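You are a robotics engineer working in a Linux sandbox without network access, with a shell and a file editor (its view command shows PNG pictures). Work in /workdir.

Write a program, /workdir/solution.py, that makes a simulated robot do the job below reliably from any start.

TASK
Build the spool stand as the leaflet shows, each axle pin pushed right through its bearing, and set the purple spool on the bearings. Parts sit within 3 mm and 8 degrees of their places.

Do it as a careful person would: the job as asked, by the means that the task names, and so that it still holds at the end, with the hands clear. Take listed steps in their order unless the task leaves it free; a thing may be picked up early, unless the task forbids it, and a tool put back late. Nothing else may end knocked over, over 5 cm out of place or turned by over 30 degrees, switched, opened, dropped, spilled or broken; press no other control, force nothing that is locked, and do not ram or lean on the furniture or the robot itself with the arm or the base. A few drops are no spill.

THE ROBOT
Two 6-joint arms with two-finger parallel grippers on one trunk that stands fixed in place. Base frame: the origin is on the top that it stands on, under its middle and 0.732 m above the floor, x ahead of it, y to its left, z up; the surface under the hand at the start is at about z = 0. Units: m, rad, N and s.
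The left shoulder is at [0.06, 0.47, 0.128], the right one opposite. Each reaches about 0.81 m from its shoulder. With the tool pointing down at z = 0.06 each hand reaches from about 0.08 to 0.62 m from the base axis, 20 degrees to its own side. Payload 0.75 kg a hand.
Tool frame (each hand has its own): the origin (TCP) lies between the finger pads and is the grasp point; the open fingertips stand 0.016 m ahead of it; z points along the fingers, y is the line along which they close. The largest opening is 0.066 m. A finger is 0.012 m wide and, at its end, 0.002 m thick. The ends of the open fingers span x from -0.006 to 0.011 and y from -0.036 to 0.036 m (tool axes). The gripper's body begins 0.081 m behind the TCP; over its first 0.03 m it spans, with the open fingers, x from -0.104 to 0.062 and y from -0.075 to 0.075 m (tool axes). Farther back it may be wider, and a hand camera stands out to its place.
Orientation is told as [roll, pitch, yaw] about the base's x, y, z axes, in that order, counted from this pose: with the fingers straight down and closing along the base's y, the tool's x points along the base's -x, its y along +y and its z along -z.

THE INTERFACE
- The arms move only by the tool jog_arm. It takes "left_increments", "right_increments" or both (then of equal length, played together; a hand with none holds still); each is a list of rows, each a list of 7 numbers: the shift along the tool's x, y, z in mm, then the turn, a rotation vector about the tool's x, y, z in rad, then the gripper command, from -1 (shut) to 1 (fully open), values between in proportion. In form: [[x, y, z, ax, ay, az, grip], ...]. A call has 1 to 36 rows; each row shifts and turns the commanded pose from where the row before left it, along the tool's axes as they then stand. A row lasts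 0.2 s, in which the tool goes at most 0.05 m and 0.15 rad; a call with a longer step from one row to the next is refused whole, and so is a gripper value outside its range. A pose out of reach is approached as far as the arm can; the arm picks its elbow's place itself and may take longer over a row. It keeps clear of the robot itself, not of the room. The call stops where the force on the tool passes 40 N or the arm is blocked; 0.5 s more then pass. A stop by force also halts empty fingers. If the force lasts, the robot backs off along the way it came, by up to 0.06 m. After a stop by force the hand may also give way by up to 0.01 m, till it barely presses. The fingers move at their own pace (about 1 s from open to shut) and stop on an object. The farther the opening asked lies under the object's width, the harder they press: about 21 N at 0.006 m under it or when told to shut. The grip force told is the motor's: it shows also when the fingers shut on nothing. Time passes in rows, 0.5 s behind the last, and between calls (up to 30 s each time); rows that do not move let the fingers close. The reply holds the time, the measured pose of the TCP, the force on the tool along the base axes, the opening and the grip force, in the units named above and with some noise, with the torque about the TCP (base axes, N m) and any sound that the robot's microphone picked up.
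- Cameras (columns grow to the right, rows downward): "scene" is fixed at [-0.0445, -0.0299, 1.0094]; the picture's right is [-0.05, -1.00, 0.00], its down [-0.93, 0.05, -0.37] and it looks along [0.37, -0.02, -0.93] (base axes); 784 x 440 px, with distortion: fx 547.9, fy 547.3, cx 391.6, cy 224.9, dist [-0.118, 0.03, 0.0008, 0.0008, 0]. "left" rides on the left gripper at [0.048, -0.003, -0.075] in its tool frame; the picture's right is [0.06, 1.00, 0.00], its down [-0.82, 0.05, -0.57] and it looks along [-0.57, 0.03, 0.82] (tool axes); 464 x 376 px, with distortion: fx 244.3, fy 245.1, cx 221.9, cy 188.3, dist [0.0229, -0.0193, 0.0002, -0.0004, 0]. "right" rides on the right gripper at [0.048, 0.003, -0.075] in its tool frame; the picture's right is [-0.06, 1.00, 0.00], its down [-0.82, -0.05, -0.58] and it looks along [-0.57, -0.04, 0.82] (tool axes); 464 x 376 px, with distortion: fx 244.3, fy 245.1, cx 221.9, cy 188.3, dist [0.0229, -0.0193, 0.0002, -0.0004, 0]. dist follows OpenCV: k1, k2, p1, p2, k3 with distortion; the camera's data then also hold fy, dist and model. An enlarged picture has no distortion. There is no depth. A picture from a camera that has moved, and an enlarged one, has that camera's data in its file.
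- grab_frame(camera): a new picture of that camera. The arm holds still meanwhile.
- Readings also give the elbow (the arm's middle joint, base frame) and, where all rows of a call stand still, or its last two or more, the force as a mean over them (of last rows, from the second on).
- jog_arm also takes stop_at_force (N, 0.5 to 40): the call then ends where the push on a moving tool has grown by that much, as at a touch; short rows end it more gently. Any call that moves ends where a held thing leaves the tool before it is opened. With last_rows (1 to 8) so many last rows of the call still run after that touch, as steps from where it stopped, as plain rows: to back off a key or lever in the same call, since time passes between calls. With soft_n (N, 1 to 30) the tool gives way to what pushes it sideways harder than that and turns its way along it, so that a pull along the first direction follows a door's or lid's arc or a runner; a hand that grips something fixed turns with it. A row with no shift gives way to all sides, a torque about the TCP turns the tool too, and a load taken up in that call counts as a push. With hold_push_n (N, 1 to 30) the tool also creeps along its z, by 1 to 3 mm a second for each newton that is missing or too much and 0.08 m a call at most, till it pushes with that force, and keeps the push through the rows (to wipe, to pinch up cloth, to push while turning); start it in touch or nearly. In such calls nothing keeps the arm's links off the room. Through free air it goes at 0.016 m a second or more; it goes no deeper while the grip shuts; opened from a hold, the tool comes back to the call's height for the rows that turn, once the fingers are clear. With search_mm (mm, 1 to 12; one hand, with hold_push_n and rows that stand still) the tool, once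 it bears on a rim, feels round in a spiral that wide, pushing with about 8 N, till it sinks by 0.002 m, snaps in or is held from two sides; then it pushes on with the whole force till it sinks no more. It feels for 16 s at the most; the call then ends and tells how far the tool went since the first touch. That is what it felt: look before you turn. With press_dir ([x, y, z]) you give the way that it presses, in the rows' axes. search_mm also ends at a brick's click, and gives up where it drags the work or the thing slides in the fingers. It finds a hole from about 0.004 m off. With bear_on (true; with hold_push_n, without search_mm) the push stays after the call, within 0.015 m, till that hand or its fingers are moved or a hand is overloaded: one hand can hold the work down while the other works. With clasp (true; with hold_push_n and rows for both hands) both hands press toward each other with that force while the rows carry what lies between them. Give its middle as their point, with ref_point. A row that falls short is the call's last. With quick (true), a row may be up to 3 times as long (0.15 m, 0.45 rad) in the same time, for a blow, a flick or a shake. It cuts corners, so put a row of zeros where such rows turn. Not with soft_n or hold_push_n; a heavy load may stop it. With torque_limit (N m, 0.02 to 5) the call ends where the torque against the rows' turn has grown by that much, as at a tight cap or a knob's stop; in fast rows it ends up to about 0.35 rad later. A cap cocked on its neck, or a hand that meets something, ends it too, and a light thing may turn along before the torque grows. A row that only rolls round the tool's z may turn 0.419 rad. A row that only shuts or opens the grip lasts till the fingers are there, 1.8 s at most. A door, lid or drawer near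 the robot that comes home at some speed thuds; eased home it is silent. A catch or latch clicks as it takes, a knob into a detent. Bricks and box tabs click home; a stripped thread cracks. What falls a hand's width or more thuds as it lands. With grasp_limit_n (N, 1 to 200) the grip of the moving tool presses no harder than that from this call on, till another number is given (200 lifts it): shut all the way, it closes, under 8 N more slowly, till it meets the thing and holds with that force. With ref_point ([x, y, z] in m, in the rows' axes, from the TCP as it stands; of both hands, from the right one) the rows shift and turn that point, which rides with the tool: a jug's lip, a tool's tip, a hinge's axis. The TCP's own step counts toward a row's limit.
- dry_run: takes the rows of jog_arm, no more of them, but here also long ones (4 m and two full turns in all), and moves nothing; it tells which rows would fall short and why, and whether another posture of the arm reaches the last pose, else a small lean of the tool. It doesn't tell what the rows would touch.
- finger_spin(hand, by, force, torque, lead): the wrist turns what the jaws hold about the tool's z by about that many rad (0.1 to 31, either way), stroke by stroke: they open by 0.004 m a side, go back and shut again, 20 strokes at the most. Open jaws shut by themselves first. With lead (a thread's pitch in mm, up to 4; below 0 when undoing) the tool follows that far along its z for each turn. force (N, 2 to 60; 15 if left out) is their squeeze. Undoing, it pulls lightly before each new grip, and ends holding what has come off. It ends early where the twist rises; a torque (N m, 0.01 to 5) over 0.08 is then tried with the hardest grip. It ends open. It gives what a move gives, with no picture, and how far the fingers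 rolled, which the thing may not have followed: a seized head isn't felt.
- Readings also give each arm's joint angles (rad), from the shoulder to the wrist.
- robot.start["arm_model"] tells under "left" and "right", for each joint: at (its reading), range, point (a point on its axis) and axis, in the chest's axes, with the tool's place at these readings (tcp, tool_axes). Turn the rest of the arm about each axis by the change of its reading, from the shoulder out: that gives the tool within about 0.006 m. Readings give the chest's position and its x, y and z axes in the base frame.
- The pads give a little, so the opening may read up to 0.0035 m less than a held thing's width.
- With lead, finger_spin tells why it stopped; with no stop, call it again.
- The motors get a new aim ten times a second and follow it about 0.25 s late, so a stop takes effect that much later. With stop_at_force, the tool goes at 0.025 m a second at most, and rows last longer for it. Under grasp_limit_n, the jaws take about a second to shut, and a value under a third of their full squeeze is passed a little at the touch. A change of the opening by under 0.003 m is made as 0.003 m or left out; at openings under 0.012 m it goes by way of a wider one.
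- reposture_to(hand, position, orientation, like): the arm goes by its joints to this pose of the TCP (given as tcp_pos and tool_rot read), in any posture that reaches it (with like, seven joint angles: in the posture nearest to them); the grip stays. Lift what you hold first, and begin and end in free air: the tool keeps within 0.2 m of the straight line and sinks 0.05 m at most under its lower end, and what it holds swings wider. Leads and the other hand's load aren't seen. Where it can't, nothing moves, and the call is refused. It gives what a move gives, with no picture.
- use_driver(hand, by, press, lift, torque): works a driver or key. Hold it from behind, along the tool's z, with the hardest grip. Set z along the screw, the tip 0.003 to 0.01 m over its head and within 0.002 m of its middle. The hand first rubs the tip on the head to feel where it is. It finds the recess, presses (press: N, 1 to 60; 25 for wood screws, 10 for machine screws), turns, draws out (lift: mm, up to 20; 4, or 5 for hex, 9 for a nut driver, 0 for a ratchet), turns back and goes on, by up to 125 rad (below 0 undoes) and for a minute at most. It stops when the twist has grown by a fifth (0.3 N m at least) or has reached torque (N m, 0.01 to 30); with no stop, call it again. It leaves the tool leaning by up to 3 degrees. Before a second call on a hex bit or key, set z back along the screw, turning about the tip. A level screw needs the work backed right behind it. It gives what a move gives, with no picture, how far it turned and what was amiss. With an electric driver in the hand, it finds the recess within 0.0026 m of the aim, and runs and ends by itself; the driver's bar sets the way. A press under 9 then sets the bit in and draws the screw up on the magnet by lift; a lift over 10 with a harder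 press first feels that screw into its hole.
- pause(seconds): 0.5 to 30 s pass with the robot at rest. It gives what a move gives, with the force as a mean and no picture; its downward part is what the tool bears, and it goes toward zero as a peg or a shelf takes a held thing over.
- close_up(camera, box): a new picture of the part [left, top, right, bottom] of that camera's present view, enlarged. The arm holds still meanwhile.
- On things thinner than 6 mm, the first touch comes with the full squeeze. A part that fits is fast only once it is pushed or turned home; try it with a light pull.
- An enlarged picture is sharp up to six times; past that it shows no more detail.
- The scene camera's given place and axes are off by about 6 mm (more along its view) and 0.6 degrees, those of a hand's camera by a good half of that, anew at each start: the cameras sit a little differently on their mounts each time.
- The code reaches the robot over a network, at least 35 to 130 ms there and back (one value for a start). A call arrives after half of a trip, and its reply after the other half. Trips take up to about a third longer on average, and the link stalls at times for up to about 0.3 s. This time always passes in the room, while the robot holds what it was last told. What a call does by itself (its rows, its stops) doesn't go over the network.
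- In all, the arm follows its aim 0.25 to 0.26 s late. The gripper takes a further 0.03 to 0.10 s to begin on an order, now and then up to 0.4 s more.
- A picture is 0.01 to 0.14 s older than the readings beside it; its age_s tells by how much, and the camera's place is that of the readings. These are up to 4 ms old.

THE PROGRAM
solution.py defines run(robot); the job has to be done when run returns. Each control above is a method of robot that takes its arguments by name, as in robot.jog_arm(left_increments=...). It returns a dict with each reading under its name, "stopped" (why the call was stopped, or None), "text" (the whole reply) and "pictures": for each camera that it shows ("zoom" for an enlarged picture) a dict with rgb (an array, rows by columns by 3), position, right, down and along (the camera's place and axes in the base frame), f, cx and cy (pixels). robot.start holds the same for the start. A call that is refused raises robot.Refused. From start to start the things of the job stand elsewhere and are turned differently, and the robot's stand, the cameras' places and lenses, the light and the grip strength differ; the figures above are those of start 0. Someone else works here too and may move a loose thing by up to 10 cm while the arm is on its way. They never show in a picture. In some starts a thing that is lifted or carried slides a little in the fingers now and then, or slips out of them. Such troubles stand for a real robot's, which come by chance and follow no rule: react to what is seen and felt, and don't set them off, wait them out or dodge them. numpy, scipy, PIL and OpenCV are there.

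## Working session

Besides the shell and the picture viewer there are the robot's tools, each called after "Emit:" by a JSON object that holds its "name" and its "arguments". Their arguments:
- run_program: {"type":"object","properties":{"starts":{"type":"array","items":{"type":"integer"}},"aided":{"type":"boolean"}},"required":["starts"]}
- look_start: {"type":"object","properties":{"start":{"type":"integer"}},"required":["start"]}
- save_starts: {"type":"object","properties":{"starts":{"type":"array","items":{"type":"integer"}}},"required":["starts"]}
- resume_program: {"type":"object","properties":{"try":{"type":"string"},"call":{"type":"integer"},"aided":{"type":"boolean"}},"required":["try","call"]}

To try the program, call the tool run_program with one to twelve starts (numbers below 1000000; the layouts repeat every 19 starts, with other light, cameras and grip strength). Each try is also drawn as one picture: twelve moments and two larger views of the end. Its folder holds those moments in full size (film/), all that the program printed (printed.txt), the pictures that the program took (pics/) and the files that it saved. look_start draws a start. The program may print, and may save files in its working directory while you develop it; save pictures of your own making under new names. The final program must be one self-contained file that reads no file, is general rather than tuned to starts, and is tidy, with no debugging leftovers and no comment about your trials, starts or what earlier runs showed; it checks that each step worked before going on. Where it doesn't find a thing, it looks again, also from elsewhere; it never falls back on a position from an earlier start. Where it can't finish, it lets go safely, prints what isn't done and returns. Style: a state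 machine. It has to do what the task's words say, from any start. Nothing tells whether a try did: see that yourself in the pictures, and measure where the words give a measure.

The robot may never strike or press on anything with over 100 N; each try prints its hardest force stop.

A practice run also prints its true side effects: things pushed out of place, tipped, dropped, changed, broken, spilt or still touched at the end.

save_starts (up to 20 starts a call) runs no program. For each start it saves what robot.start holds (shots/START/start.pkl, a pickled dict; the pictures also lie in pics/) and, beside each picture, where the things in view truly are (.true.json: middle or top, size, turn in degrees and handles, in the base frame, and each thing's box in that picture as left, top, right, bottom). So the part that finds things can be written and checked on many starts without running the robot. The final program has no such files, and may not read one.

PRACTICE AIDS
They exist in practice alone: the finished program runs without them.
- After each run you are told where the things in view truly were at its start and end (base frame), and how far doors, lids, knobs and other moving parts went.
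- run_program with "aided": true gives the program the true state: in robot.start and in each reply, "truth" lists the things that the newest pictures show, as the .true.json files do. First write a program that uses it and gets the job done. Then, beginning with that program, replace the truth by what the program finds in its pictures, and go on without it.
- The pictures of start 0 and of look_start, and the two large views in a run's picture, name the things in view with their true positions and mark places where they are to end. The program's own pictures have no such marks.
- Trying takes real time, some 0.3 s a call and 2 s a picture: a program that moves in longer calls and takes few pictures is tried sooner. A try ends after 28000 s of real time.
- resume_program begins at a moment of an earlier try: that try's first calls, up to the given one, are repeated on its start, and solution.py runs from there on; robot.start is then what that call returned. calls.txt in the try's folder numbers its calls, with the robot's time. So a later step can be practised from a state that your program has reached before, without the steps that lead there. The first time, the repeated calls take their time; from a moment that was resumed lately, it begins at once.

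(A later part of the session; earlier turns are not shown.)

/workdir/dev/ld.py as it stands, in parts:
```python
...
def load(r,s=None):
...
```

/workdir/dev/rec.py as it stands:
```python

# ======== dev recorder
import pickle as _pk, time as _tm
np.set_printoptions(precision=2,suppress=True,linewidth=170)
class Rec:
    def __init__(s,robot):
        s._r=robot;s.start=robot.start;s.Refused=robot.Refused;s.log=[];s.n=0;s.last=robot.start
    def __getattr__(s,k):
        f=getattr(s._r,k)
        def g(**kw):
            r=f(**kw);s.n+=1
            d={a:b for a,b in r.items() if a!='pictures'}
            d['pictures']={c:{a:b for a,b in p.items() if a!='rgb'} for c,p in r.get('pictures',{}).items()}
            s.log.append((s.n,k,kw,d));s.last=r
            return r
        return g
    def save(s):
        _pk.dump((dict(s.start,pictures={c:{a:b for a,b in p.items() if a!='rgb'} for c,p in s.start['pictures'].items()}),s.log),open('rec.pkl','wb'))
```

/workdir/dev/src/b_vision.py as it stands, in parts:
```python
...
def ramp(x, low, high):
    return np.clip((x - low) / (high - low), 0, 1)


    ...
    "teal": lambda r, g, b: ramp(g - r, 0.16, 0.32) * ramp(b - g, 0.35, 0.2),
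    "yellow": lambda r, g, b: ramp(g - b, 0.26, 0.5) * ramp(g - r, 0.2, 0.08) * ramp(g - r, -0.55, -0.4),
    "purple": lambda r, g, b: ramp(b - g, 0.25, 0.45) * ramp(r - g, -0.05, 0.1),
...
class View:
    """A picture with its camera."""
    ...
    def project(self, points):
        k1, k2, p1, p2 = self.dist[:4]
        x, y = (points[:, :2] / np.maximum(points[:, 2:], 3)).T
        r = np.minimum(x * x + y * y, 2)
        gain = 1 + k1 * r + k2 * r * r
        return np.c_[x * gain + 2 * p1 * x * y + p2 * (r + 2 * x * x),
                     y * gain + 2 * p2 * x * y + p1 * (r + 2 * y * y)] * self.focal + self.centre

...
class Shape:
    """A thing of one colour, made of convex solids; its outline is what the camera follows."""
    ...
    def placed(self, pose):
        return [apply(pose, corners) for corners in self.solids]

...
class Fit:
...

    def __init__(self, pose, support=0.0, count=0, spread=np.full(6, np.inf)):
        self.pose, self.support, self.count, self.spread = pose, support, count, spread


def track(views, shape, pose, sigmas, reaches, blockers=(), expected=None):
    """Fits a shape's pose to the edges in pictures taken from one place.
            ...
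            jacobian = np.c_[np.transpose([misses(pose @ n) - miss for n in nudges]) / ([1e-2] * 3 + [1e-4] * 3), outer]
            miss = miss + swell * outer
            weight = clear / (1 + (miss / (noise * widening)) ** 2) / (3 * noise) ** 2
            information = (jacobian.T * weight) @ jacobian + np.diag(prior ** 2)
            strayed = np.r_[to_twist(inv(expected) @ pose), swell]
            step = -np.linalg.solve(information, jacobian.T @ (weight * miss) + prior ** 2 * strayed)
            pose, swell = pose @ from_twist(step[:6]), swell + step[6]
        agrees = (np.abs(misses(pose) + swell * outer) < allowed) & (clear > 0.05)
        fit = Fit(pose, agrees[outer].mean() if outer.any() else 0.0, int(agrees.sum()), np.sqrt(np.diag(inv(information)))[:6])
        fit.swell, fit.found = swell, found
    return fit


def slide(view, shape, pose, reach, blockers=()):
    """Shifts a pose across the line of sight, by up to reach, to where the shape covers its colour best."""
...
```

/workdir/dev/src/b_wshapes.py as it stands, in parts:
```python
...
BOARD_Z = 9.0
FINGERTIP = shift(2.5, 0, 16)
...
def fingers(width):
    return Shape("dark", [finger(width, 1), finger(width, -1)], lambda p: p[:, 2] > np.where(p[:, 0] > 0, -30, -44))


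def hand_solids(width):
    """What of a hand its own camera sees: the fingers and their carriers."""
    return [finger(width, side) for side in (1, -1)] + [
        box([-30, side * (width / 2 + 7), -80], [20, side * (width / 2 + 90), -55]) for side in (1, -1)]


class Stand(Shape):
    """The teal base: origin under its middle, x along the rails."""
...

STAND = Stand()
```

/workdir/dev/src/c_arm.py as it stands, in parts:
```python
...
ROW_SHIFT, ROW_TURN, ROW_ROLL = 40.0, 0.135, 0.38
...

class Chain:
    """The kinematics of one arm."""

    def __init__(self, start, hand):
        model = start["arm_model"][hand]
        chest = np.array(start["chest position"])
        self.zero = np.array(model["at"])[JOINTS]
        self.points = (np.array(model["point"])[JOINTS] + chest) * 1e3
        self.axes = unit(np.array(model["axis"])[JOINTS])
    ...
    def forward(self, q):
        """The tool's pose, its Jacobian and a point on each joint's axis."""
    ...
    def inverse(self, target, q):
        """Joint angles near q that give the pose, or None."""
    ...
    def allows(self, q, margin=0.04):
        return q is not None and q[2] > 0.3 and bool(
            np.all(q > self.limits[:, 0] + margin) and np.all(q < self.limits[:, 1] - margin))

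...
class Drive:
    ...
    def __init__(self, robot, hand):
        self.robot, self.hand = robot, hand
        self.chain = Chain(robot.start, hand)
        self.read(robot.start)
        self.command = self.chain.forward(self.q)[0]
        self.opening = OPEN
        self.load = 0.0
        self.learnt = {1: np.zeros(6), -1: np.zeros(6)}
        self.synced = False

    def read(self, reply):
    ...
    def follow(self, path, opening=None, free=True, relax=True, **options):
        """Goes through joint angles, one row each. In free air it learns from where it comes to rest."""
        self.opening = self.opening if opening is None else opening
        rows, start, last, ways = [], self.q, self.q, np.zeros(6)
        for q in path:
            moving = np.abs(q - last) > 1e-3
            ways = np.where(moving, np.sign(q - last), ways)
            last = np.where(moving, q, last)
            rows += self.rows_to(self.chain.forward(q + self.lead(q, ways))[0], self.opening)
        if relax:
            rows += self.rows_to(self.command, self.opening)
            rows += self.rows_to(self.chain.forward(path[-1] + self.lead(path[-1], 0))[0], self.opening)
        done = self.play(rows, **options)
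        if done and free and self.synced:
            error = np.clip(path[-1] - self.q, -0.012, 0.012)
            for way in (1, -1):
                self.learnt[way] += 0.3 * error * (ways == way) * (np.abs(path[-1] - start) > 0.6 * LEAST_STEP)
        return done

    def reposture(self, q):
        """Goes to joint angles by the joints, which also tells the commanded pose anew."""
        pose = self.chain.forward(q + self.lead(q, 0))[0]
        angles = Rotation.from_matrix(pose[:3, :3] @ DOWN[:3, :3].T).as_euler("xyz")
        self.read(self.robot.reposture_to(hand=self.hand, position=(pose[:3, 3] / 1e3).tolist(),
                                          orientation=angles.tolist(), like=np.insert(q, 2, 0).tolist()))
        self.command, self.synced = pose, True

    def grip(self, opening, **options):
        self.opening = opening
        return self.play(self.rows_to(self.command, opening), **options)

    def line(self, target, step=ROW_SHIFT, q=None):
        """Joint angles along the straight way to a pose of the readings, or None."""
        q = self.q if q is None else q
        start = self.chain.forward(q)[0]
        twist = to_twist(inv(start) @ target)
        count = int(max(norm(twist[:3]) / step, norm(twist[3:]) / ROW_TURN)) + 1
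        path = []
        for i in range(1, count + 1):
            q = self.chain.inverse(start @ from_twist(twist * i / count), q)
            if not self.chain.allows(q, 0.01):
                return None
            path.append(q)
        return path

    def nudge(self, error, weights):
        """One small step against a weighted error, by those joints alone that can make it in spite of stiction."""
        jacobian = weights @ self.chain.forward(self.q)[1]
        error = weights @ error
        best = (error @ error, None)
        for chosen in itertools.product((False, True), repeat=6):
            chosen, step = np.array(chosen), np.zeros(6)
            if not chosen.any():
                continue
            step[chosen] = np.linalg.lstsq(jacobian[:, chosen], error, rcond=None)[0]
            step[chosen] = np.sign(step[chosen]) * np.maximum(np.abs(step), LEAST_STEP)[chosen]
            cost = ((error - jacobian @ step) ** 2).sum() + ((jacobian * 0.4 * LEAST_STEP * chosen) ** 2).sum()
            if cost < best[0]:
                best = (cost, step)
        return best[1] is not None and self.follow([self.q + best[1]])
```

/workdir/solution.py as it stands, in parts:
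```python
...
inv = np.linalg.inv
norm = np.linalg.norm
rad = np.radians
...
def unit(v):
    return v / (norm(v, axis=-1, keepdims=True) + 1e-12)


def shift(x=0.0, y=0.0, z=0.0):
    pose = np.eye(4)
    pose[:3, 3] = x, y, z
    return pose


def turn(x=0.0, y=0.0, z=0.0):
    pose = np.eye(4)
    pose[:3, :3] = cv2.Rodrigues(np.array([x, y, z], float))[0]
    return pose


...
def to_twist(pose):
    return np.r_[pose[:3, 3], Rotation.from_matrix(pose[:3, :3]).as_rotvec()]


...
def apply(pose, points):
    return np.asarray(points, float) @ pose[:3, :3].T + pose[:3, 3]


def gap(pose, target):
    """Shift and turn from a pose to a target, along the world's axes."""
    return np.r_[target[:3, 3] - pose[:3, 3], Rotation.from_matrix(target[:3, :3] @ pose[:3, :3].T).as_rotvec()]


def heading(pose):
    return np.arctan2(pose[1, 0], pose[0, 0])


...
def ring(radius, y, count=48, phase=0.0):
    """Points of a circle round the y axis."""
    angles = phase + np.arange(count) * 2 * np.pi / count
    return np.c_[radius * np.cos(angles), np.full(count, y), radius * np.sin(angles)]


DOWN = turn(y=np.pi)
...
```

```bash
cd /workdir; python3 - <<'EOF'
p='dev/src/b_vision.py';s=open(p).read()
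s=s.replace('ramp(g - b, 0.26, 0.5)','ramp(g - b, 0.14, 0.4)')
s=s.replace('''    def __init__(self, pose, support=0.0, count=0, spread=np.full(6, np.inf)):
        self.pose, self.support, self.count, self.spread = pose, support, count, spread
''','''    def __init__(self, pose, support=0.0, count=0, covariance=None):
        self.pose, self.support, self.count, self.covariance = pose, support, count, covariance
''')
s=s.replace("int(agrees.sum()), np.sqrt(np.diag(inv(information)))[:6])","int(agrees.sum()), inv(information)[:6, :6])")
open(p,'w').write(s)
p='dev/src/b_wshapes.py';s=open(p).read()
s=s.replace('''STAND = Stand()
''','''STAND = Stand()

# A pin's origin is where its shaft leaves the head, and the shaft runs along +y.
HEAD_LENGTH, HEAD_WIDTH, SHAFT_LENGTH = 14.1, 15.0, 16.55
PIN = Shape("yellow", [
    np.vstack([ring((HEAD_WIDTH / 2 - 0.93 * (1 - np.cos(a))) / np.cos(np.pi / 8), y + way * 0.93 * np.sin(a), 8, np.pi / 8)
               for y, way in ((0.93 - HEAD_LENGTH, -1), (-0.93, 1)) for a in np.linspace(0, np.pi / 2, 4)]),
    np.vstack([ring(3.92, -1), ring(3.92, SHAFT_LENGTH - 1.93), ring(2.56, SHAFT_LENGTH)])])

# A bearing's origin is its middle, and its axis is y.
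BEARING_RADIUS, BEARING_WIDTH = 11.0, 7.0
BEARING_BODY = np.vstack([ring(BEARING_RADIUS, y) for y in (-BEARING_WIDTH / 2, BEARING_WIDTH / 2)])
''')
open(p,'w').write(s)
p='dev/src/c_arm.py';s=open(p).read()
a=s.index("    def line(self, target");b=s.index("    def nudge(")
s=s[:a]+'''    def tip(self, q=None):
        """Where the fingertips truly are, as far as that is known."""
        return self.body.forward(self.q if q is None else q)[0]

    def line(self, target, step=ROW_SHIFT, q=None, margin=0.02):
        """Joint angles that take the fingertips straight to a pose, rolling the way the wrist allows, or None."""
        q_start = self.q if q is None else q
        start = self.tip(q_start)
        axis = np.cross(start[:3, 2], target[:3, 2])
        swing = unit(axis) * np.arctan2(norm(axis), start[:3, 2] @ target[:3, 2])
        short = heading(inv(turn(*swing) @ start) @ target)
        way = target[:3, 3] - start[:3, 3]
        for roll in (short, short - np.copysign(2 * np.pi, short)):
            count = int(max(norm(way) / step, np.hypot(norm(swing), roll) / ROW_TURN)) + 1
            q, path = q_start, []
            for part in np.arange(1, count + 1) / count:
                pose = turn(*swing * part) @ start @ turn(z=roll * part)
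                pose[:3, 3] = start[:3, 3] + way * part
                q = self.body.inverse(pose, q)
                if not self.chain.allows(q, margin):
                    break
                path.append(q)
            else:
                return path
        return None

    def route(self, targets, step=ROW_SHIFT, q=None, margin=0.02):
        path = []
        for target in targets:
            leg = self.line(target, step, path[-1] if path else q, margin)
            if leg is None:
                return None
            path += leg
        return path

    def go(self, *targets, step=ROW_SHIFT, **options):
        path = self.route(targets, step)
        if path is None:
            raise Trouble(f"the {self.hand} hand cannot reach {targets[-1][:3, 3].round()}")
        return self.follow(path, **options)

    def settle(self, target, slack, point=(0, 0, 0), axes=np.eye(3), tries=6):
        """Nudges till a point that rides with the fingertips is within slack of its place, along the given axes."""
        for _ in range(tries + 1):
            tip = self.tip()
            lever = np.cross(np.eye(3), tip[:3, :3] @ np.array(point, float)).T
            weights = np.block([[axes.T, axes.T @ lever], [np.zeros((3, 3)), np.eye(3)]])
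            weights /= np.r_[slack, [rad(1.5)] * 3][:, None]
            error = weights @ gap(tip, target)
            if np.abs(error).max() < 1 or _ == tries or not self.nudge(error, weights):
                return np.abs(error).max() < 1.5

'''+s[b:]
s=s.replace('''        jacobian = weights @ self.chain.forward(self.q)[1]
        error = weights @ error
''','''        jacobian = weights @ self.body.forward(self.q)[1]
''')
s=s.replace('''        self.chain = Chain(robot.start, hand)
''','''        self.chain = Chain(robot.start, hand)
        self.body = Chain(robot.start, hand)
        self.body.tool = self.body.tool @ FINGERTIP
''')
s=s.replace('''class Chain:''','''class Trouble(Exception):
    """A step did not come off."""


class Chain:''')
open(p,'w').write(s)
EOF
cat > dev/src/d_hand.py <<'EOF'

# ---------------------------------------------------------------- hands and their cameras

OFFSET_SIGMAS = np.array([0.014, 0.010, 0.010, 0.04, 0.025, 0.04])
STAND_REACHES = [10, 7, 5, 3, 3, 2, 1.2, 1.0]


class Look:
    """Pictures from one place, with the true poses of camera and fingertips and what of the hand hides the view."""

    def __init__(self, hand, views):
        self.hand, self.views, self.view = hand, views, views[0]
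        q = hand.chain.inverse(self.view.pose @ inv(hand.mount), hand.q)
        self.q = hand.q if q is None else q
        self.blockers = [apply(hand.tip_in_camera, solid) for solid in hand_solids(hand.width)]

    @property
    def camera(self):
        return self.hand.tip(self.q) @ inv(self.hand.tip_in_camera)

    def find(self, shape, pose, sigmas, reaches, sweep=0, hidden_by=()):
        """Fits a shape that is expected at a pose of the world; the fit's place is the pose found there."""
        to_camera = inv(self.camera)
        expected = to_camera @ pose
        blockers = self.blockers + [apply(to_camera, solid) for solid in hidden_by]
        first = slide(self.view, shape, expected, sweep, blockers) if sweep else expected
        fit = track(self.views, shape, first, sigmas, reaches, blockers, expected)
        fit.place = self.camera @ fit.pose
        return fit


class Hand(Drive):
    """An arm with its camera. It learns how far its joints are from their readings by looking at the stand."""

    def __init__(self, robot, hand):
        super().__init__(robot, hand)
        self.side = 1 if hand == "left" else -1
        self.mount = inv(self.chain.forward(self.q)[0]) @ View(robot.start["pictures"][hand]).pose
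        self.tip_in_camera = inv(self.mount) @ FINGERTIP
        self.state = np.zeros(9)
        self.covariance = np.diag(np.r_[OFFSET_SIGMAS, 1, 1, 1] ** 2)

    @property
    def stand(self):
        x, y, angle = self.state[6:]
        return shift(x, y, BOARD_Z) @ turn(z=angle)

    def expect_stand(self, pose, distance, angle):
        """Takes the stand to be at a pose, give or take that much."""
        self.state[6:] = pose[0, 3], pose[1, 3], heading(pose)
        self.covariance[6:], self.covariance[:, 6:] = 0, 0
        self.covariance[6:, 6:] = np.diag(np.square([distance, distance, angle]))

    def learn(self, look, fit):
        """One Kalman step on the joints' offsets and the stand's place."""
        def seen(state):
            self.state, self.body.zero = state, self.chain.zero - state[:6]
            return to_twist(inv(fit.pose) @ inv(look.camera) @ self.stand)

        prior = self.state
        lever = np.eye(6)
        lever[:3, 3:] = np.cross(np.eye(3), -apply(inv(fit.pose), self.tip_in_camera[:3, 3])).T
        noise = fit.covariance + lever @ np.diag(np.square([0.7] * 3 + [rad(0.3)] * 3)) @ lever.T
        state = prior
        for _ in range(2):
            miss = seen(state)
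            jacobian = np.transpose([(seen(state + step) - miss) / 1e-4 for step in np.eye(9) * 1e-4])
            gain = self.covariance @ jacobian.T @ inv(jacobian @ self.covariance @ jacobian.T + noise)
            state = prior - gain @ (miss + jacobian @ (prior - state))
        seen(state)
        self.covariance = (np.eye(9) - gain @ jacobian) @ self.covariance
        fit.place = look.camera @ fit.pose

    def camera(self):
        return self.tip() @ inv(self.tip_in_camera)

    def picture(self):
        return View(self.robot.grab_frame(camera=self.hand)["pictures"][self.hand])

    def enlarged(self, points, margin):
        """An enlarged picture of some points of the world, with a margin in mm round them."""
        whole = View(self.robot.start["pictures"][self.hand])
        points = apply(inv(self.camera()), points)
        pixels, size = whole.project(points), np.array([whole.width, whole.height])
        room = margin * whole.focal[0] / points[:, 2].mean()
        low, high = np.maximum(pixels.min(0) - room, 0), np.minimum(pixels.max(0) + room, size)
        half = size / 2 * np.clip(((high - low) / size).max(), 1 / 6, 1)
        middle = np.clip((low + high) / 2, half, size - half)
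        frame = np.rint(np.r_[middle - half, middle + half]).astype(int).tolist()
        return View(self.robot.close_up(camera=self.hand, box=frame)["pictures"]["zoom"])

    def look(self, points=None, margin=10, whole=True):
        views = [self.picture()] if whole else []
        if points is not None:
            views.append(self.enlarged(points, margin))
        return Look(self, views)

    def find_fingers(self, look):
        """Measures where the fingertips are in the camera's frame."""
        shape, expected = fingers(self.width), inv(self.mount) @ FINGERTIP
        fit = track(look.views, shape, slide(look.view, shape, expected, 12), [6, 6, 6, 0.01, 0.01, 0.01],
                    [5, 4, 3, 2.1, 1, 1], expected=expected)
        if fit.support > 0.85:
            self.tip_in_camera = fit.pose
        return fit

EOF
cat > dev/p_t1.py <<'EOF'
def tw(T): return (to_twist(T)*[1,1,1,57.3,57.3,57.3]).round(1)
def truth(robot,name):
    r=robot.grab_frame(camera='scene')
    return [(t['centre'],t['yaw'],t['tilt']) for t in r['truth'] if t['name']==name]
def run(robot):
    robot=Rec(robot)
    try: main(robot)
    finally: robot.save()
def post(side,lean): return turn(x=-side*rad(lean))@turn(z=side*np.pi/2)@DOWN
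def see(h,sweep=0,hid=(),sig=None,pts=None):
    lk=h.look(pts)
    f=lk.find(STAND,h.stand,[15,15,8,.06,.06,.08] if sweep else [3,3,2,.015,.015,.03],STAND_REACHES if sweep else STAND_REACHES[3:],sweep,hid)
    if f.support>.7: h.learn(lk,f)
    print(h.hand,'stand',round(f.support,2),f.count,tw(f.place),(h.state[:6]*1e3).round(0))
    return lk,f
def main(robot):
    B=shift(*np.array([t for t in robot.start['truth'] if t['name']=='stand base'][0]['centre'])*1e3);B[2,3]=9
    L=Hand(robot,'left');R=Hand(robot,'right')
    for a,pos in((R,[300,-350,260]),(L,[300,300,200])):
        a.reposture(a.chain.inverse(shift(*pos)@DOWN,a.q));a.expect_stand(B,.5,.003)
    h=L
    h.go(B@shift(0,75,75)@post(1,25));lk=h.look();f=h.find_fingers(lk);print('fingers',f.support,tw(inv(FINGERTIP)@h.mount@f.pose))
    see(h,35)
    h.go(B@shift(40,20,70)@turn(y=-.2)@DOWN);see(h,20)
    for i,(x,y) in enumerate(((36,-23.5),(-36,-23.5),(36,23.5),(-36,23.5))):
        P=B@shift(69,146+48*i,11)
        h.go(P@shift(0,-[40,50,30,45][i],[25,25,20,35][i])@DOWN,opening=66 if i%2 else 24);lk=h.look(apply(P,BEARING_BODY),8)
        h.go(P@shift(0,0,22)@DOWN,opening=24)
        T=P@shift(0,0,3)@DOWN;h.go(T,step=8);h.settle(T,[1.5,.8,1]);h.grip(0);print('width',h.width,tw(inv(T)@h.tip()))
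        tipb=inv(h.tip())@P
        h.go(P@shift(0,0,25)@DOWN,step=10,free=False);print('width',h.width)
        lean=[15,0,10,0][i]
        def at(z): return h.stand@shift(x,y,z)@turn(y=-rad(lean))@DOWN@shift(0,0,-3)
        h.go(P@shift(0,-20,45)@DOWN,at(55),at(43));lk,f=see(h,0,[apply(h.tip()@tipb,BEARING_BODY)],pts=apply(h.tip()@tipb,BEARING_BODY))
        def at(z): return f.place@shift(x,y,z)@turn(y=-rad(lean))@DOWN@shift(0,0,-3)
        h.go(at(38.5));ok=h.settle(at(38.5),[1.5,.5,1],point=[0,0,14]);print(ok,tw(inv(at(38.5))@h.tip()))
        zz=25+5*np.sin(rad(lean))
        h.go(at(zz),step=4,free=False);print('down',tw(inv(at(zz))@h.tip()),h.force,h.width)
        h.grip(20);h.go(at(50));lk,f=see(h,0,pts=apply(h.stand@shift(x,y,18),BEARING_BODY))
        print(truth(robot,'ball bearing'))
    h.go(B@shift(0,75,60)@post(1,25),opening=66);see(h,0,pts=apply(B,STAND.solids[0]))
    h.go(B@shift(0,75,100)@post(1,25),shift(300,300,200)@DOWN)
EOF
cat > dev/mk.sh <<'EOF'
#!/bin/bash
# mk.sh probe.py : sources + recorder + probe -> solution.py
cd /workdir; cat $(ls dev/src/*.py | grep -v "${2:-NONE}") dev/rec.py $1 > solution.py; python3 -m py_compile solution.py
EOF
chmod +x dev/mk.sh; dev/mk.sh dev/p_t1.py
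```

```text
(no output)
```

Emit:
{"name": "run_program", "arguments": {"starts": [0], "aided": true}}

```text
start 0: the program ran to its end; ended at 114 s after 100 calls; force stops 0; side effects: none; picture: runs/009_start0/film.png
truly, at the start (base frame, m): ball bearing middle [0.384, 0.315, 0.02], turned 0.0 degrees; axle pin middle [0.271, 0.315, 0.017], turned -90.0 degrees; ball bearing middle [0.384, 0.267, 0.02], turned 0.0 degrees; axle pin middle [0.271, 0.263, 0.017], turned -90.0 degrees; ball bearing middle [0.384, 0.219, 0.02], turned 0.0 degrees; axle pin middle [0.271, 0.211, 0.017], turned -90.0 degrees; ball bearing middle [0.384, 0.171, 0.02], turned 0.0 degrees; axle pin middle [0.271, 0.159, 0.017], turned -90.0 degrees; small filament spool middle [0.372, -0.214, 0.079], turned 7.0 degrees; stand base middle [0.315, 0.025, 0.022], turned -90.0 degrees; stand kit board middle [0.325, 0.025, 0.009], turned -90.0 degrees
truly, at the end (base frame, m): ball bearing middle [0.28, 0.049, 0.026], turned 0.0 degrees; axle pin middle [0.271, 0.315, 0.017], turned -90.0 degrees; ball bearing middle [0.384, 0.258, 0.021], turned 74.0 degrees; axle pin middle [0.271, 0.263, 0.017], turned -90.0 degrees; ball bearing middle [0.28, 0.002, 0.026], turned 1.0 degrees; axle pin middle [0.271, 0.211, 0.017], turned -90.0 degrees; ball bearing middle [0.351, 0.002, 0.026], turned 1.0 degrees; axle pin middle [0.271, 0.159, 0.017], turned -90.0 degrees; small filament spool middle [0.372, -0.214, 0.079], turned 7.0 degrees; stand base middle [0.315, 0.025, 0.022], turned -90.0 degrees; stand kit board middle [0.325, 0.025, 0.009], turned -90.0 degrees
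fingers 0.9949748743718593 [ 4.4 -2.8 -1.9  0.4 -0.2  0. ]
left stand 0.94 367 [314.9  25.    9.5  -0.5   0.2  -0.1] [ 23.   5.  -6. -61.  -4. -13.]
left stand 1.0 355 [315.8  24.3   9.5  -0.6   0.5  -0.1] [ 19.   8. -10. -51.   5. -25.]
width 6.7 [ 0.8  0.1  0.2 -0.1  0.   0.2]
width 6.7
left stand 0.99 519 [315.3  24.4   9.7  -0.3   0.8   0.4] [ 21.   8. -10. -55.   4. -25.]
True [ 0.2 -0.2 -0.3  0.3  0.5 -0.2]
down [ 0.9  0.2  1.3 -0.2 -0.  -0.2] [-5.   7.7 -4.5] 6.7
left stand 0.99 718 [315.7  24.8   9.3  -0.2  -0.    0.4] [ 21.   9. -10. -55.   4. -27.]
[([0.384, 0.315, 0.02], 0.0, 90), ([0.384, 0.267, 0.02], 0.0, 90), ([0.384, 0.219, 0.02], 0.0, 90), ([0.351, 0.002, 0.026], 1.0, 90)]
width 6.7 [ 1.1  0.2  0.4 -0.2  0.3  0.2]
width 6.7
left stand 0.99 438 [315.3  25.2   8.7  -0.    0.    0.2] [ 21.   9. -10. -55.   5. -28.]
True [-1.3  0.3  0.7 -0.2 -0.4  0. ]
down [ 0.1  0.3  0.3 -0.2  0.1  0. ] [-2.1  3.7 -2.7] 6.7
left stand 0.98 586 [315.3  25.4   8.7   0.   -0.1   0. ] [ 21.   9. -10. -54.   5. -29.]
[([0.384, 0.315, 0.02], 0.0, 90), ([0.384, 0.267, 0.02], 0.0, 90), ([0.28, 0.002, 0.026], 1.0, 90), ([0.351, 0.003, 0.026], 0.0, 90)]
width 6.7 [ 0.7 -0.1 -0.2  0.1  0.4 -0.2]
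width 0.0
left stand 0.9 494 [315.   25.1   9.5   0.1  -0.5   0.2] [ 21.   9. -10. -53.   4. -30.]
False [-3.2 -0.5 -8.2 -0.6 -1.  -0.2]
down [-3.5 -1.3 -8.3  0.6 -0.9 -0.2] [ 1.  -2.5  0.2] 0.0
left stand 0.93 645 [314.9  25.2   9.7   0.1  -0.3   0.1] [ 20.   9. -10. -52.   4. -30.]
[([0.384, 0.315, 0.02], 0.0, 90), ([0.28, 0.002, 0.026], 1.0, 90), ([0.351, 0.003, 0.026], 0.0, 90)]
width 6.6 [-1.8 -1.  -5.8  0.  -0.4 -0. ]
width 6.6
left stand 0.94 446 [315.1  25.2   9.1   0.1   0.2  -0. ] [ 20.   9.  -9. -52.   3. -30.]
False [-1.7 -1.4 -7.3 -0.1 -0.6 -0.1]
down [-2.  -1.4 -7.3  0.6 -0.9  0. ] [-3.6  7.4 -4.9] 6.6
left stand 0.94 598 [315.   25.1   9.3   0.1   0.2   0. ] [ 21.   9.  -9. -53.   3. -30.]
[([0.28, 0.049, 0.026], 0.0, 90), ([0.384, 0.258, 0.021], 74.0, 180), ([0.28, 0.002, 0.026], 1.0, 90)]
left stand 0.94 867 [313.6  25.3   8.7  -0.5   0.2  -0.1] [ 20.  10. -12. -52.   5. -30.]
```

```bash
cd /workdir; export OMP_NUM_THREADS=1; cat > dev/calls.py <<'EOF'
import sys;sys.path.insert(0,'dev')
from ld import *
st,log,P=load(sys.argv[1],sys.argv[2]);a,b=int(sys.argv[3]),int(sys.argv[4])
for n,k,kw,r in log:
    if a<=n<=b:
        h=kw.get('hand') or kw.get('camera') or ('left' if 'left_increments' in kw else 'right')
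        if 't' in r:
            extra=[l for l in r['text'].split('\n') if not l.startswith(('t:','left_','right_','chest','left joints','right joints'))]
            print(n,k[:3],h[0],len(kw.get(h+'_increments',[])),'t',r['t'],(np.array(r[h+'_tcp_pos'])*1e3).round(1),'F',r[h+'_wrist_force'],'w',round(r[h+'_width']*1e3,1),r[h+'_grasp_force'],r['stopped'] or '',extra or '')
        else: print(n,k,h,'pic',[i for i,p in enumerate(P) if p['call']==n])
EOF
python3 dev/calls.py 9 0 50 70; python3 dev/ld.py 9 0 4 400 3 4 5 6 7 8 18 19
```

```text
50 jog l 1 t 54.2 [384.  267.   40.2] F [-6.2, 4.6, 1.1] w 6.7 20.6  
51 jog l 5 t 56.1 [385.2 267.   62.1] F [-0.8, 0.7, -0.8] w 0.0 16.9 stopped in row 5 (left hand): the held thing left the tool; the commanded pose is now the measured one ['stopped in row 5 (left hand): the held thing left the tool; the commanded pose is now the measured one']
52 jog l 10 t 58.7 [350.6  50.5  77.8] F [-4.2, 6.9, -4.5] w 0.0 16.6  
53 grab_frame left pic [19]
54 close_up left pic [20]
55 jog l 3 t 60.4 [349.8  50.   74.6] F [-3.9, 6.2, -5.7] w 0.0 16.3  
56 jog l 3 t 61.7 [350.   50.9  75.8] F [3.2, -5.2, -0.5] w 0.0 16.6  
57 jog l 3 t 63.0 [349.7  50.9  75.8] F [-3.2, 5.0, -4.1] w 0.0 16.0  
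58 jog l 3 t 64.2 [349.6  51.2  75.8] F [-0.3, 0.7, -1.7] w 0.0 16.5  
59 jog l 3 t 65.5 [350.4  50.8  76.3] F [-4.5, 9.4, -4.6] w 0.0 16.6  
60 jog l 3 t 66.7 [350.3  50.5  76.6] F [-5.4, 9.2, -4.5] w 0.0 16.4  
61 jog l 3 t 67.9 [350.3  50.5  76.1] F [-4.9, 8.3, -5.3] w 0.0 16.4  
62 jog l 8 t 70.1 [350.9  50.2  63.8] F [1.0, -2.5, 0.2] w 0.0 16.4  
63 jog l 1 t 71.3 [350.9  50.1  64. ] F [-3.3, 4.3, -4.1] w 20.0 0.1  
64 jog l 3 t 72.6 [350.6  50.2  88.2] F [-1.2, 2.3, -3.4] w 20.0 0.0  
65 grab_frame left pic [21]
66 close_up left pic [22]
67 grab_frame scene pic [23]
68 jog l 8 t 75.2 [385.  267.7  79.7] F [0.6, 0.3, -2.0] w 65.9 0.1  
69 grab_frame left pic [24]
70 close_up left pic [25]
```

View /tmp/a.png

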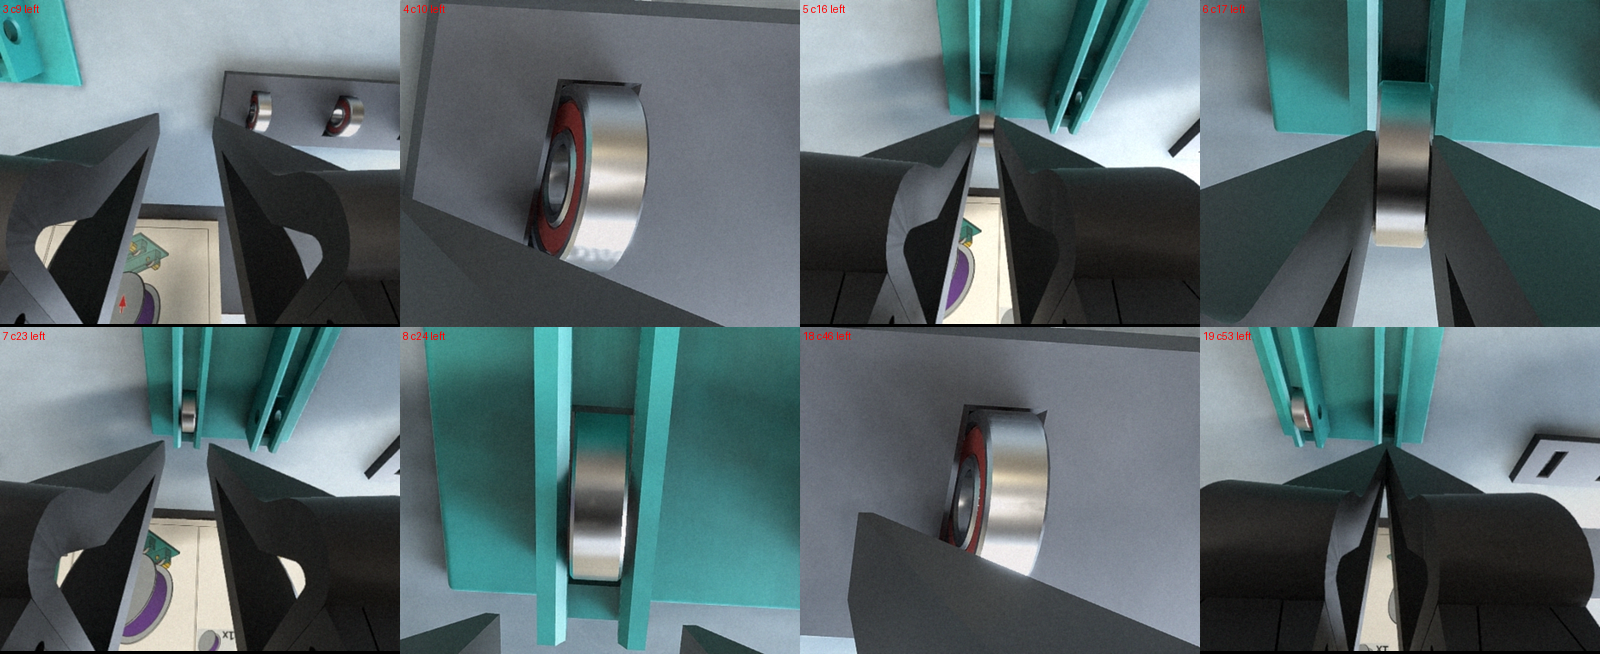

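```bash
cd /workdir; python3 - <<'EOF'
p='dev/src/c_arm.py';s=open(p).read()
s=s.replace('''        if done and free and self.synced:
''','''        if done and free and not self.synced:
            self.reposture(path[-1])
        elif done and free:
''')
open(p,'w').write(s)
EOF
cat > dev/p_com.py <<'EOF'
def tw(T): return (to_twist(T)*[1,1,1,57.3,57.3,57.3]).round(1)
def truth(robot,*names):
    r=robot.grab_frame(camera='scene')
    return [(t['name'][:3],[round(c*1e3) for c in t['centre']],t['yaw'],t['tilt']) for t in r['truth'] if t['name'] in names and abs(t['centre'][1])<.095]
def run(robot):
    robot=Rec(robot)
    try: main(robot)
    finally: robot.save()
def post(side,lean): return turn(x=-side*rad(lean))@turn(z=side*np.pi/2)@DOWN
def see(h,sweep=0,hid=(),sig=None,pts=None,quiet=False):
    lk=h.look(pts)
    f=lk.find(STAND,h.stand,[15,15,8,.06,.06,.08] if sweep else [3,3,2,.015,.015,.03],STAND_REACHES if sweep else STAND_REACHES[3:],sweep,hid)
    if f.support>.7: h.learn(lk,f)
    if not quiet: print(h.hand,'stand',round(f.support,2),f.count,tw(f.place),(h.state[:6]*1e3).round(0))
    return lk,f
def save(robot,name,**kw):
    for h in kw.values():
        if isinstance(h,Drive): h.robot=None
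    _pk.dump({k:(v.__dict__ if isinstance(v,Drive) else v) for k,v in kw.items()} | {'x':0},open('/dev/null','wb')) if 0 else None
    d={k:({a:(b.__dict__ if isinstance(b,Chain) else b) for a,b in v.__dict__.items()} if isinstance(v,Drive) else v) for k,v in kw.items()}
    d['start']=robot.start
    _pk.dump(d,open(name+'.pkl','wb'));print('checkpoint',name,'call',robot.n)
    for h in kw.values():
        if isinstance(h,Drive): h.robot=robot
def restore(robot,f):
    d=_pk.load(open(f,'rb'));robot.start=d.pop('start')
    for k,v in d.items():
        if isinstance(v,dict) and 'chain' in v:
            h=Hand.__new__(Hand);h.__dict__.update(v);h.robot=robot
            for c in('chain','body'): o=Chain.__new__(Chain);o.__dict__.update(v[c]);setattr(h,c,o)
            d[k]=h
    return d
def bearing(robot,h,B,i,x,y):
    P=B@shift(69,146+48*i,11)
    h.go(P@shift(0,0,45)@DOWN,P@shift(0,0,22)@DOWN,opening=24)
    T=P@shift(0,0,3)@DOWN;h.go(T,step=8);h.settle(T,[1.5,.8,1]);h.grip(0)
    tipb=inv(h.tip())@P
    h.go(P@shift(0,0,25)@DOWN,step=10,free=False);print('width',h.width)
    def at(z): return h.stand@shift(x,y,z)@DOWN@shift(0,0,-3)
    h.go(P@shift(0,-20,45)@DOWN,at(55),at(43));lk,f=see(h,0,[apply(h.tip()@tipb,BEARING_BODY)],quiet=True)
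    def at(z): return f.place@shift(x,y,z)@DOWN@shift(0,0,-3)
    h.go(at(38.5));ok=h.settle(at(38.5),[1.5,.5,1],point=[0,0,14])
    h.go(at(25),step=4,free=False);h.grip(20);h.go(at(50));print('width',h.width)
LEAN=20
def pingrip(): return shift(0,-8,-3)@turn(x=rad(LEAN))@turn(z=-np.pi/2)@DOWN
def pickpin(robot,h,B,i):
    P=B@shift(-44-1.2,134+52*i,7.5)@turn(z=-np.pi/2)
    T=P@pingrip();h.go(shift(0,0,50)@h.tip(),shift(0,0,50)@T,shift(0,0,22)@T,opening=32)
    lk=h.look(apply(P,np.vstack(PIN.solids)),8,whole=False);f=lk.find(PIN,P,[3,3,1,.01,.01,.05],[4,3,2,1,1],8);print('pin',round(f.support,2),tw(inv(P)@f.place))
    P=f.place;T=P@pingrip();h.go(T,step=8);h.settle(T,[1,1,.8]);h.grip(0);held=inv(h.tip())@P
    h.go(shift(0,0,30)@T,step=10,free=False);print('width',h.width)
    return held
def pinlook(h,held,sweep=0):
    P=h.tip()@held;lk=h.look(apply(P,np.vstack(PIN.solids)),6)
    fp=lk.find(PIN,P,[1,3,2,.08,.03,.02],[3,2,1,1],hidden_by=STAND.placed(h.stand)[1:] if 0 else ())
    h.expect_stand(h.stand,4,.05)
    fs=lk.find(STAND,h.stand,[6,6,2,.015,.015,.05],STAND_REACHES[1:],20,PIN.placed(fp.place))
    if fs.support>.7: h.learn(lk,fs)
    fp.place=lk.camera@fp.pose
    held2=inv(h.tip_in_camera)@fp.pose
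    print('  look: pin',round(fp.support,2),fp.count,'in hand',tw(pingrip()@held2),'stand',round(fs.support,2),fs.count,tw(fs.place),'pin in stand',tw(inv(fs.place)@fp.place@turn(z=np.pi*(h.side>0))))
    return held2,fs.place
EOF
cat > dev/p_t2.py <<'EOF'
def main(robot):
    B=shift(*np.array([t for t in robot.start['truth'] if t['name']=='stand base'][0]['centre'])*1e3);B[2,3]=9
    L=Hand(robot,'left');R=Hand(robot,'right')
    for a,pos in((R,[300,-350,260]),(L,[300,300,200])):
        a.reposture(a.chain.inverse(shift(*pos)@DOWN,a.q));a.expect_stand(B,.5,.003)
    for h in(R,L):
        s=h.side
        h.go(B@shift(0,s*75,200)@post(s,25),B@shift(0,s*75,75)@post(s,25));lk=h.look();f=h.find_fingers(lk);print('fingers',f.support,tw(inv(FINGERTIP)@h.mount@f.pose))
        see(h,35)
        h.go(B@shift(20,s*45,45)@post(s,30));see(h,20)
        if h is R: h.go(B@shift(0,-75,200)@post(s,25),B@shift(0,-230,220)@post(s,25))
    h=L;h.go(B@shift(40,20,70)@turn(y=-.2)@DOWN);see(h,20)
    bearing(robot,h,B,0,36,23.5);bearing(robot,h,B,1,-36,23.5)
    held=pickpin(robot,h,B,0)
    def at(S,d,x=36): return S@shift(x,WALL_Y+d,AXLE_Z)@turn(z=np.pi)@inv(held)
    h.go(shift(0,0,15)@at(h.stand,45),at(h.stand,24));held,S=pinlook(h,held)
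    h.go(at(S,19));print(h.settle(at(S,19),[.5,1.5,.5],point=apply(held,[0,16,0])));held,S=pinlook(h,held)
    save(robot,'c1',L=L,R=R,B=B,held=held,S=S)
    for d in(13,8,3,-1):
        h.go(at(S,d),step=2,free=False);print(d,tw(inv(at(S,d))@h.tip()),h.force);pinlook(h,held)
        print(truth(robot,'axle pin','stand base','ball bearing'))
EOF
cat dev/p_com.py dev/p_t2.py > /tmp/p.py; dev/mk.sh /tmp/p.py
```

```text
(no output)
```

Emit:
{"name": "run_program", "arguments": {"starts": [5], "aided": true}}

```text
start 5: the program ran to its end; ended at 95 s after 74 calls; force stops 0; side effects: ss axle4 is still touched; picture: runs/010_start5/film.png
truly, at the start (base frame, m): ball bearing middle [0.384, 0.265, 0.02], turned 0.0 degrees; axle pin middle [0.271, 0.265, 0.017], turned -90.0 degrees; ball bearing middle [0.384, 0.217, 0.02], turned 0.0 degrees; axle pin middle [0.271, 0.213, 0.017], turned -90.0 degrees; ball bearing middle [0.384, 0.169, 0.02], turned 0.0 degrees; axle pin middle [0.271, 0.161, 0.017], turned -90.0 degrees; ball bearing middle [0.384, 0.121, 0.02], turned 0.0 degrees; axle pin middle [0.271, 0.109, 0.017], turned -90.0 degrees; small filament spool middle [0.348, -0.339, 0.079], turned 66.0 degrees; stand base middle [0.315, -0.025, 0.022], turned -90.0 degrees; stand kit board middle [0.325, -0.025, 0.009], turned -90.0 degrees; spool stand leaflet middle [0.595, 0.07, 0.133], turned -89.0 degrees
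truly, at the end (base frame, m): axle pin middle [0.271, 0.265, 0.017], turned -90.0 degrees; axle pin middle [0.271, 0.213, 0.017], turned -90.0 degrees; ball bearing middle [0.279, -0.003, 0.026], turned -1.0 degrees; axle pin middle [0.271, 0.161, 0.017], turned -90.0 degrees; ball bearing middle [0.351, -0.006, 0.026], turned -4.0 degrees; axle pin middle [0.351, 0.004, 0.027], turned -180.0 degrees; small filament spool middle [0.348, -0.339, 0.079], turned 66.0 degrees; stand kit board middle [0.325, -0.025, 0.009], turned -90.0 degrees; stand base middle [0.315, -0.028, 0.022], turned -92.0 degrees; spool stand leaflet middle [0.595, 0.07, 0.133], turned -89.0 degrees
fingers 1.0 [-3.6 -0.8  4.4  0.  -0.4 -0.4]
right stand 0.9 416 [315.1 -24.9   8.9   0.    0.3   0.1] [ 4. -5. -0.  1.  3.  2.]
right stand 0.96 591 [314.7 -24.8   8.9   0.1  -0.2  -0.1] [-1. -3. -3.  7.  8. -5.]
fingers 1.0 [-4.4  1.   6.9  0.1 -0.5  0.4]
left stand 0.96 421 [314.9 -25.2   8.9  -0.3   0.3  -0.2] [  6.  -3.  -3. -12.   5.  75.]
left stand 0.99 547 [314.7 -25.    9.1  -0.2  -0.   -0.1] [  6.  -2.  -4. -12.   6.  76.]
left stand 0.99 373 [315.1 -25.    9.1   0.1  -0.1   0.1] [ 4. -2. -3. -8.  4. 70.]
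width 6.8
width 19.7
width 6.8
width 19.7
pin 1.0 [ 0.2  0.9  1.4 -0.  -0.  -0.3]
width 14.3
  look: pin 0.99 159 in hand [ 0.1 -2.1 -0.2  0.1 -0.3  0.1] stand 0.98 539 [314.8 -24.5   9.2  -0.   -0.    0. ] pin in stand [37.  56.9 18.9  0.   0.1  0.2]
True
  look: pin 0.99 160 in hand [ 0.1 -2.1 -0.3  0.  -0.5  0. ] stand 0.98 587 [314.6 -24.5   9.2  -0.1  -0.1   0.1] pin in stand [36.8 50.7 18.6  0.4  0.3  0.5]
checkpoint c1 call 58
13 [-0.3  0.1  0.2 -0.1 -0.2 -0.1] [ 1.4 -1.3 -1. ]
  look: pin 0.78 126 in hand [ 0.1 -2.6 -1.5 -3.1 -0.6 -0.1] stand 0.95 536 [315.3 -25.2   9.4   0.1  -0.5  -0.2] pin in stand [36.4 44.7 16.4  2.8  0.6  0.4]
[('bal', [279, -1, 26], 0.0, 90), ('bal', [352, -2, 26], 0.0, 90), ('axl', [352, 17, 27], -180.0, 91), ('sta', [316, -25, 22], -90.0, 0)]
8 [-1.8 -0.2 -0.3  0.  -0.2 -0.3] [-0.6  3.  -2.2]
  look: pin 0.78 120 in hand [ 0.2 -3.1 -4.7 -1.4 -0.4  0.1] stand 0.99 532 [315.1 -25.5   9.2  -0.2  -0.2  -0.5] pin in stand [35.6 42.7 13.8  1.5  0.1  0.9]
[('bal', [279, -1, 26], 0.0, 90), ('bal', [351, -2, 26], 9.0, 92), ('axl', [352, 15, 27], -180.0, 91), ('sta', [315, -26, 22], -90.0, 0)]
3 [-0.4  0.5  0.1 -0.2 -0.1 -0.1] [-1.5  2.6 -1.8]
  look: pin 0.52 85 in hand [ 0.1 -2.3 -0.9 -0.4 -0.7  0.2] stand 0.98 587 [314.2 -27.8   9.4  -0.4  -0.4  -1.1] pin in stand [36.1 37.9 17.6  0.6  0.5  1.5]
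[('bal', [279, -3, 26], -1.0, 90), ('bal', [351, -5, 27], -1.0, 90), ('axl', [351, 8, 27], -180.0, 91), ('sta', [314, -28, 22], -91.0, 0)]
-1 [-0.5 -0.2  0.3 -0.  -0.1 -0.1] [-5.8  7.1 -2.6]
  look: pin 0.39 63 in hand [ 0.1 -2.3 -0.8 -0.5 -0.5  0.3] stand 0.99 543 [314.4 -28.1   9.1  -0.3   0.   -1.6] pin in stand [35.6 34.8 17.8  0.6 -0.1  2.2]
[('bal', [279, -3, 26], -1.0, 90), ('bal', [351, -6, 26], -4.0, 89), ('axl', [351, 4, 27], -180.0, 91), ('sta', [315, -28, 22], -92.0, 0)]
```

```bash
cd /workdir; cat > dev/p_t3.py <<'EOF'
def main(robot):
    d=restore(robot,'/workdir/runs/010_start5/c1.pkl');L,R,B,held,S=[d[k] for k in 'L R B held S'.split()];h=L
    def at(S,d,x=36): return S@shift(x,WALL_Y+d,AXLE_Z)@turn(z=np.pi)@inv(held)
    for d in(3,-2,-5,-8,-11):
        h.go(at(S,d),step=2,free=False);print(d,tw(inv(at(S,d))@h.tip()),h.force);pinlook(h,held)
        print(truth(robot,'axle pin','stand base','ball bearing'))
    h.grip(30);h.go(shift(0,0,30)@h.tip());print(truth(robot,'axle pin','stand base','ball bearing'))
    h.look(apply(S@shift(36,WALL_Y,AXLE_Z),[[0,0,0]]),30)
EOF
cat dev/p_com.py dev/p_t3.py > /tmp/p.py; dev/mk.sh /tmp/p.py
```

```text
(no output)
```

Emit:
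{"name": "resume_program", "arguments": {"try": "runs/010_start5", "call": 58, "aided": true}}

```text
start 5: the program ran to its end; ended at 99 s after 25 calls; force stops 0; side effects: none; picture: runs/011_start5/film.png
truly, at the start (base frame, m): ball bearing middle [0.384, 0.265, 0.02], turned 0.0 degrees; axle pin middle [0.271, 0.265, 0.017], turned -90.0 degrees; ball bearing middle [0.384, 0.217, 0.02], turned 0.0 degrees; axle pin middle [0.271, 0.213, 0.017], turned -90.0 degrees; ball bearing middle [0.384, 0.169, 0.02], turned 0.0 degrees; axle pin middle [0.271, 0.161, 0.017], turned -90.0 degrees; ball bearing middle [0.384, 0.121, 0.02], turned 0.0 degrees; axle pin middle [0.271, 0.109, 0.017], turned -90.0 degrees; small filament spool middle [0.348, -0.339, 0.079], turned 66.0 degrees; stand base middle [0.315, -0.025, 0.022], turned -90.0 degrees; stand kit board middle [0.325, -0.025, 0.009], turned -90.0 degrees; spool stand leaflet middle [0.595, 0.07, 0.133], turned -89.0 degrees
truly, at the end (base frame, m): axle pin middle [0.271, 0.265, 0.017], turned -90.0 degrees; axle pin middle [0.271, 0.213, 0.017], turned -90.0 degrees; ball bearing middle [0.279, -0.011, 0.026], turned -2.0 degrees; axle pin middle [0.271, 0.161, 0.017], turned -90.0 degrees; ball bearing middle [0.351, -0.014, 0.026], turned -2.0 degrees; axle pin middle [0.351, -0.007, 0.026], turned 180.0 degrees; small filament spool middle [0.348, -0.339, 0.079], turned 66.0 degrees; stand kit board middle [0.325, -0.025, 0.009], turned -90.0 degrees; stand base middle [0.314, -0.036, 0.022], turned -92.0 degrees; spool stand leaflet middle [0.595, 0.07, 0.133], turned -89.0 degrees
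3 [ 1.7 -0.6  1.2  0.1  0.1 -0. ] [ 10.2 -13.5   3.4]
  look: pin 0.35 55 in hand [ 0.3 -2.7 -2.3 -2.3 -0.6 -0. ] stand 0.99 545 [315.  -25.5   9.2  -0.3  -0.1  -0.5] pin in stand [35.9 33.4 16.1  2.4 -0.   0.7]
[('bal', [279, -1, 26], 0.0, 90), ('bal', [352, -3, 26], 0.0, 90), ('axl', [352, 6, 26], -180.0, 91), ('sta', [316, -26, 22], -90.0, 0)]
-2 [-0.5 -0.  -0.3  0.2 -0.1 -0.2] [-2.7  3.7 -2.4]
  look: pin 0.32 50 in hand [ 0.2 -2.6 -1.8 -1.7 -0.5 -0.4] stand 0.98 552 [314.9 -26.5   9.1  -0.3  -0.1  -0.9] pin in stand [35.6 32.1 17.1  1.8 -0.2  0.7]
[('bal', [279, -2, 26], -1.0, 90), ('bal', [352, -4, 27], -4.0, 89), ('axl', [352, 3, 27], -180.0, 91), ('sta', [315, -27, 22], -91.0, 0)]
-5 [ 0.2  0.7  0.2 -0.1  0.1 -0.2] [ 1.4 -2.8 -0.9]
  look: pin 0.32 50 in hand [ 0.5 -2.7 -2.3 -2.4 -0.7 -0.2] stand 0.99 560 [313.8 -29.6   9.1  -0.3  -0.1  -2.1] pin in stand [35.3 32.2 16.7  2.4  0.2  2.1]
[('bal', [279, -5, 26], -2.0, 90), ('bal', [351, -8, 27], -6.0, 89), ('axl', [351, -1, 27], -180.0, 91), ('sta', [314, -30, 22], -92.0, 0)]
-8 [-0.1 -0.6  0.3  0.1  0.1 -0.2] [-5.1  6.7 -2.1]
  look: pin 0.31 49 in hand [ 0.4 -2.8 -2.4 -2.8 -0.6  0. ] stand 0.98 543 [314.6 -32.    9.2  -0.3  -0.   -2.5] pin in stand [35.3 32.3 16.3  2.9  0.   2.9]
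[('bal', [280, -7, 26], -2.0, 90), ('bal', [352, -10, 26], -6.0, 89), ('axl', [352, -3, 27], -180.0, 91), ('sta', [315, -32, 22], -92.0, 0)]
-11 [-0.2 -0.5 -0.1  0.2  0.  -0.3] [  8.6 -11.6   0.4]
  look: pin 0.31 49 in hand [ 0.5 -2.8 -2.4 -2.7 -0.6  0.1] stand 0.98 544 [314.7 -34.9   9.2  -0.3  -0.1  -2.4] pin in stand [35.2 32.3 16.6  2.7  0.   2.9]
[('bal', [279, -10, 26], -2.0, 90), ('bal', [352, -13, 27], -6.0, 89), ('axl', [352, -6, 27], -180.0, 91), ('sta', [315, -35, 22], -92.0, 0)]
[('bal', [279, -11, 26], -2.0, 90), ('bal', [351, -14, 26], -2.0, 90), ('axl', [351, -7, 26], 180.0, 90), ('sta', [314, -36, 22], -92.0, 0)]
```

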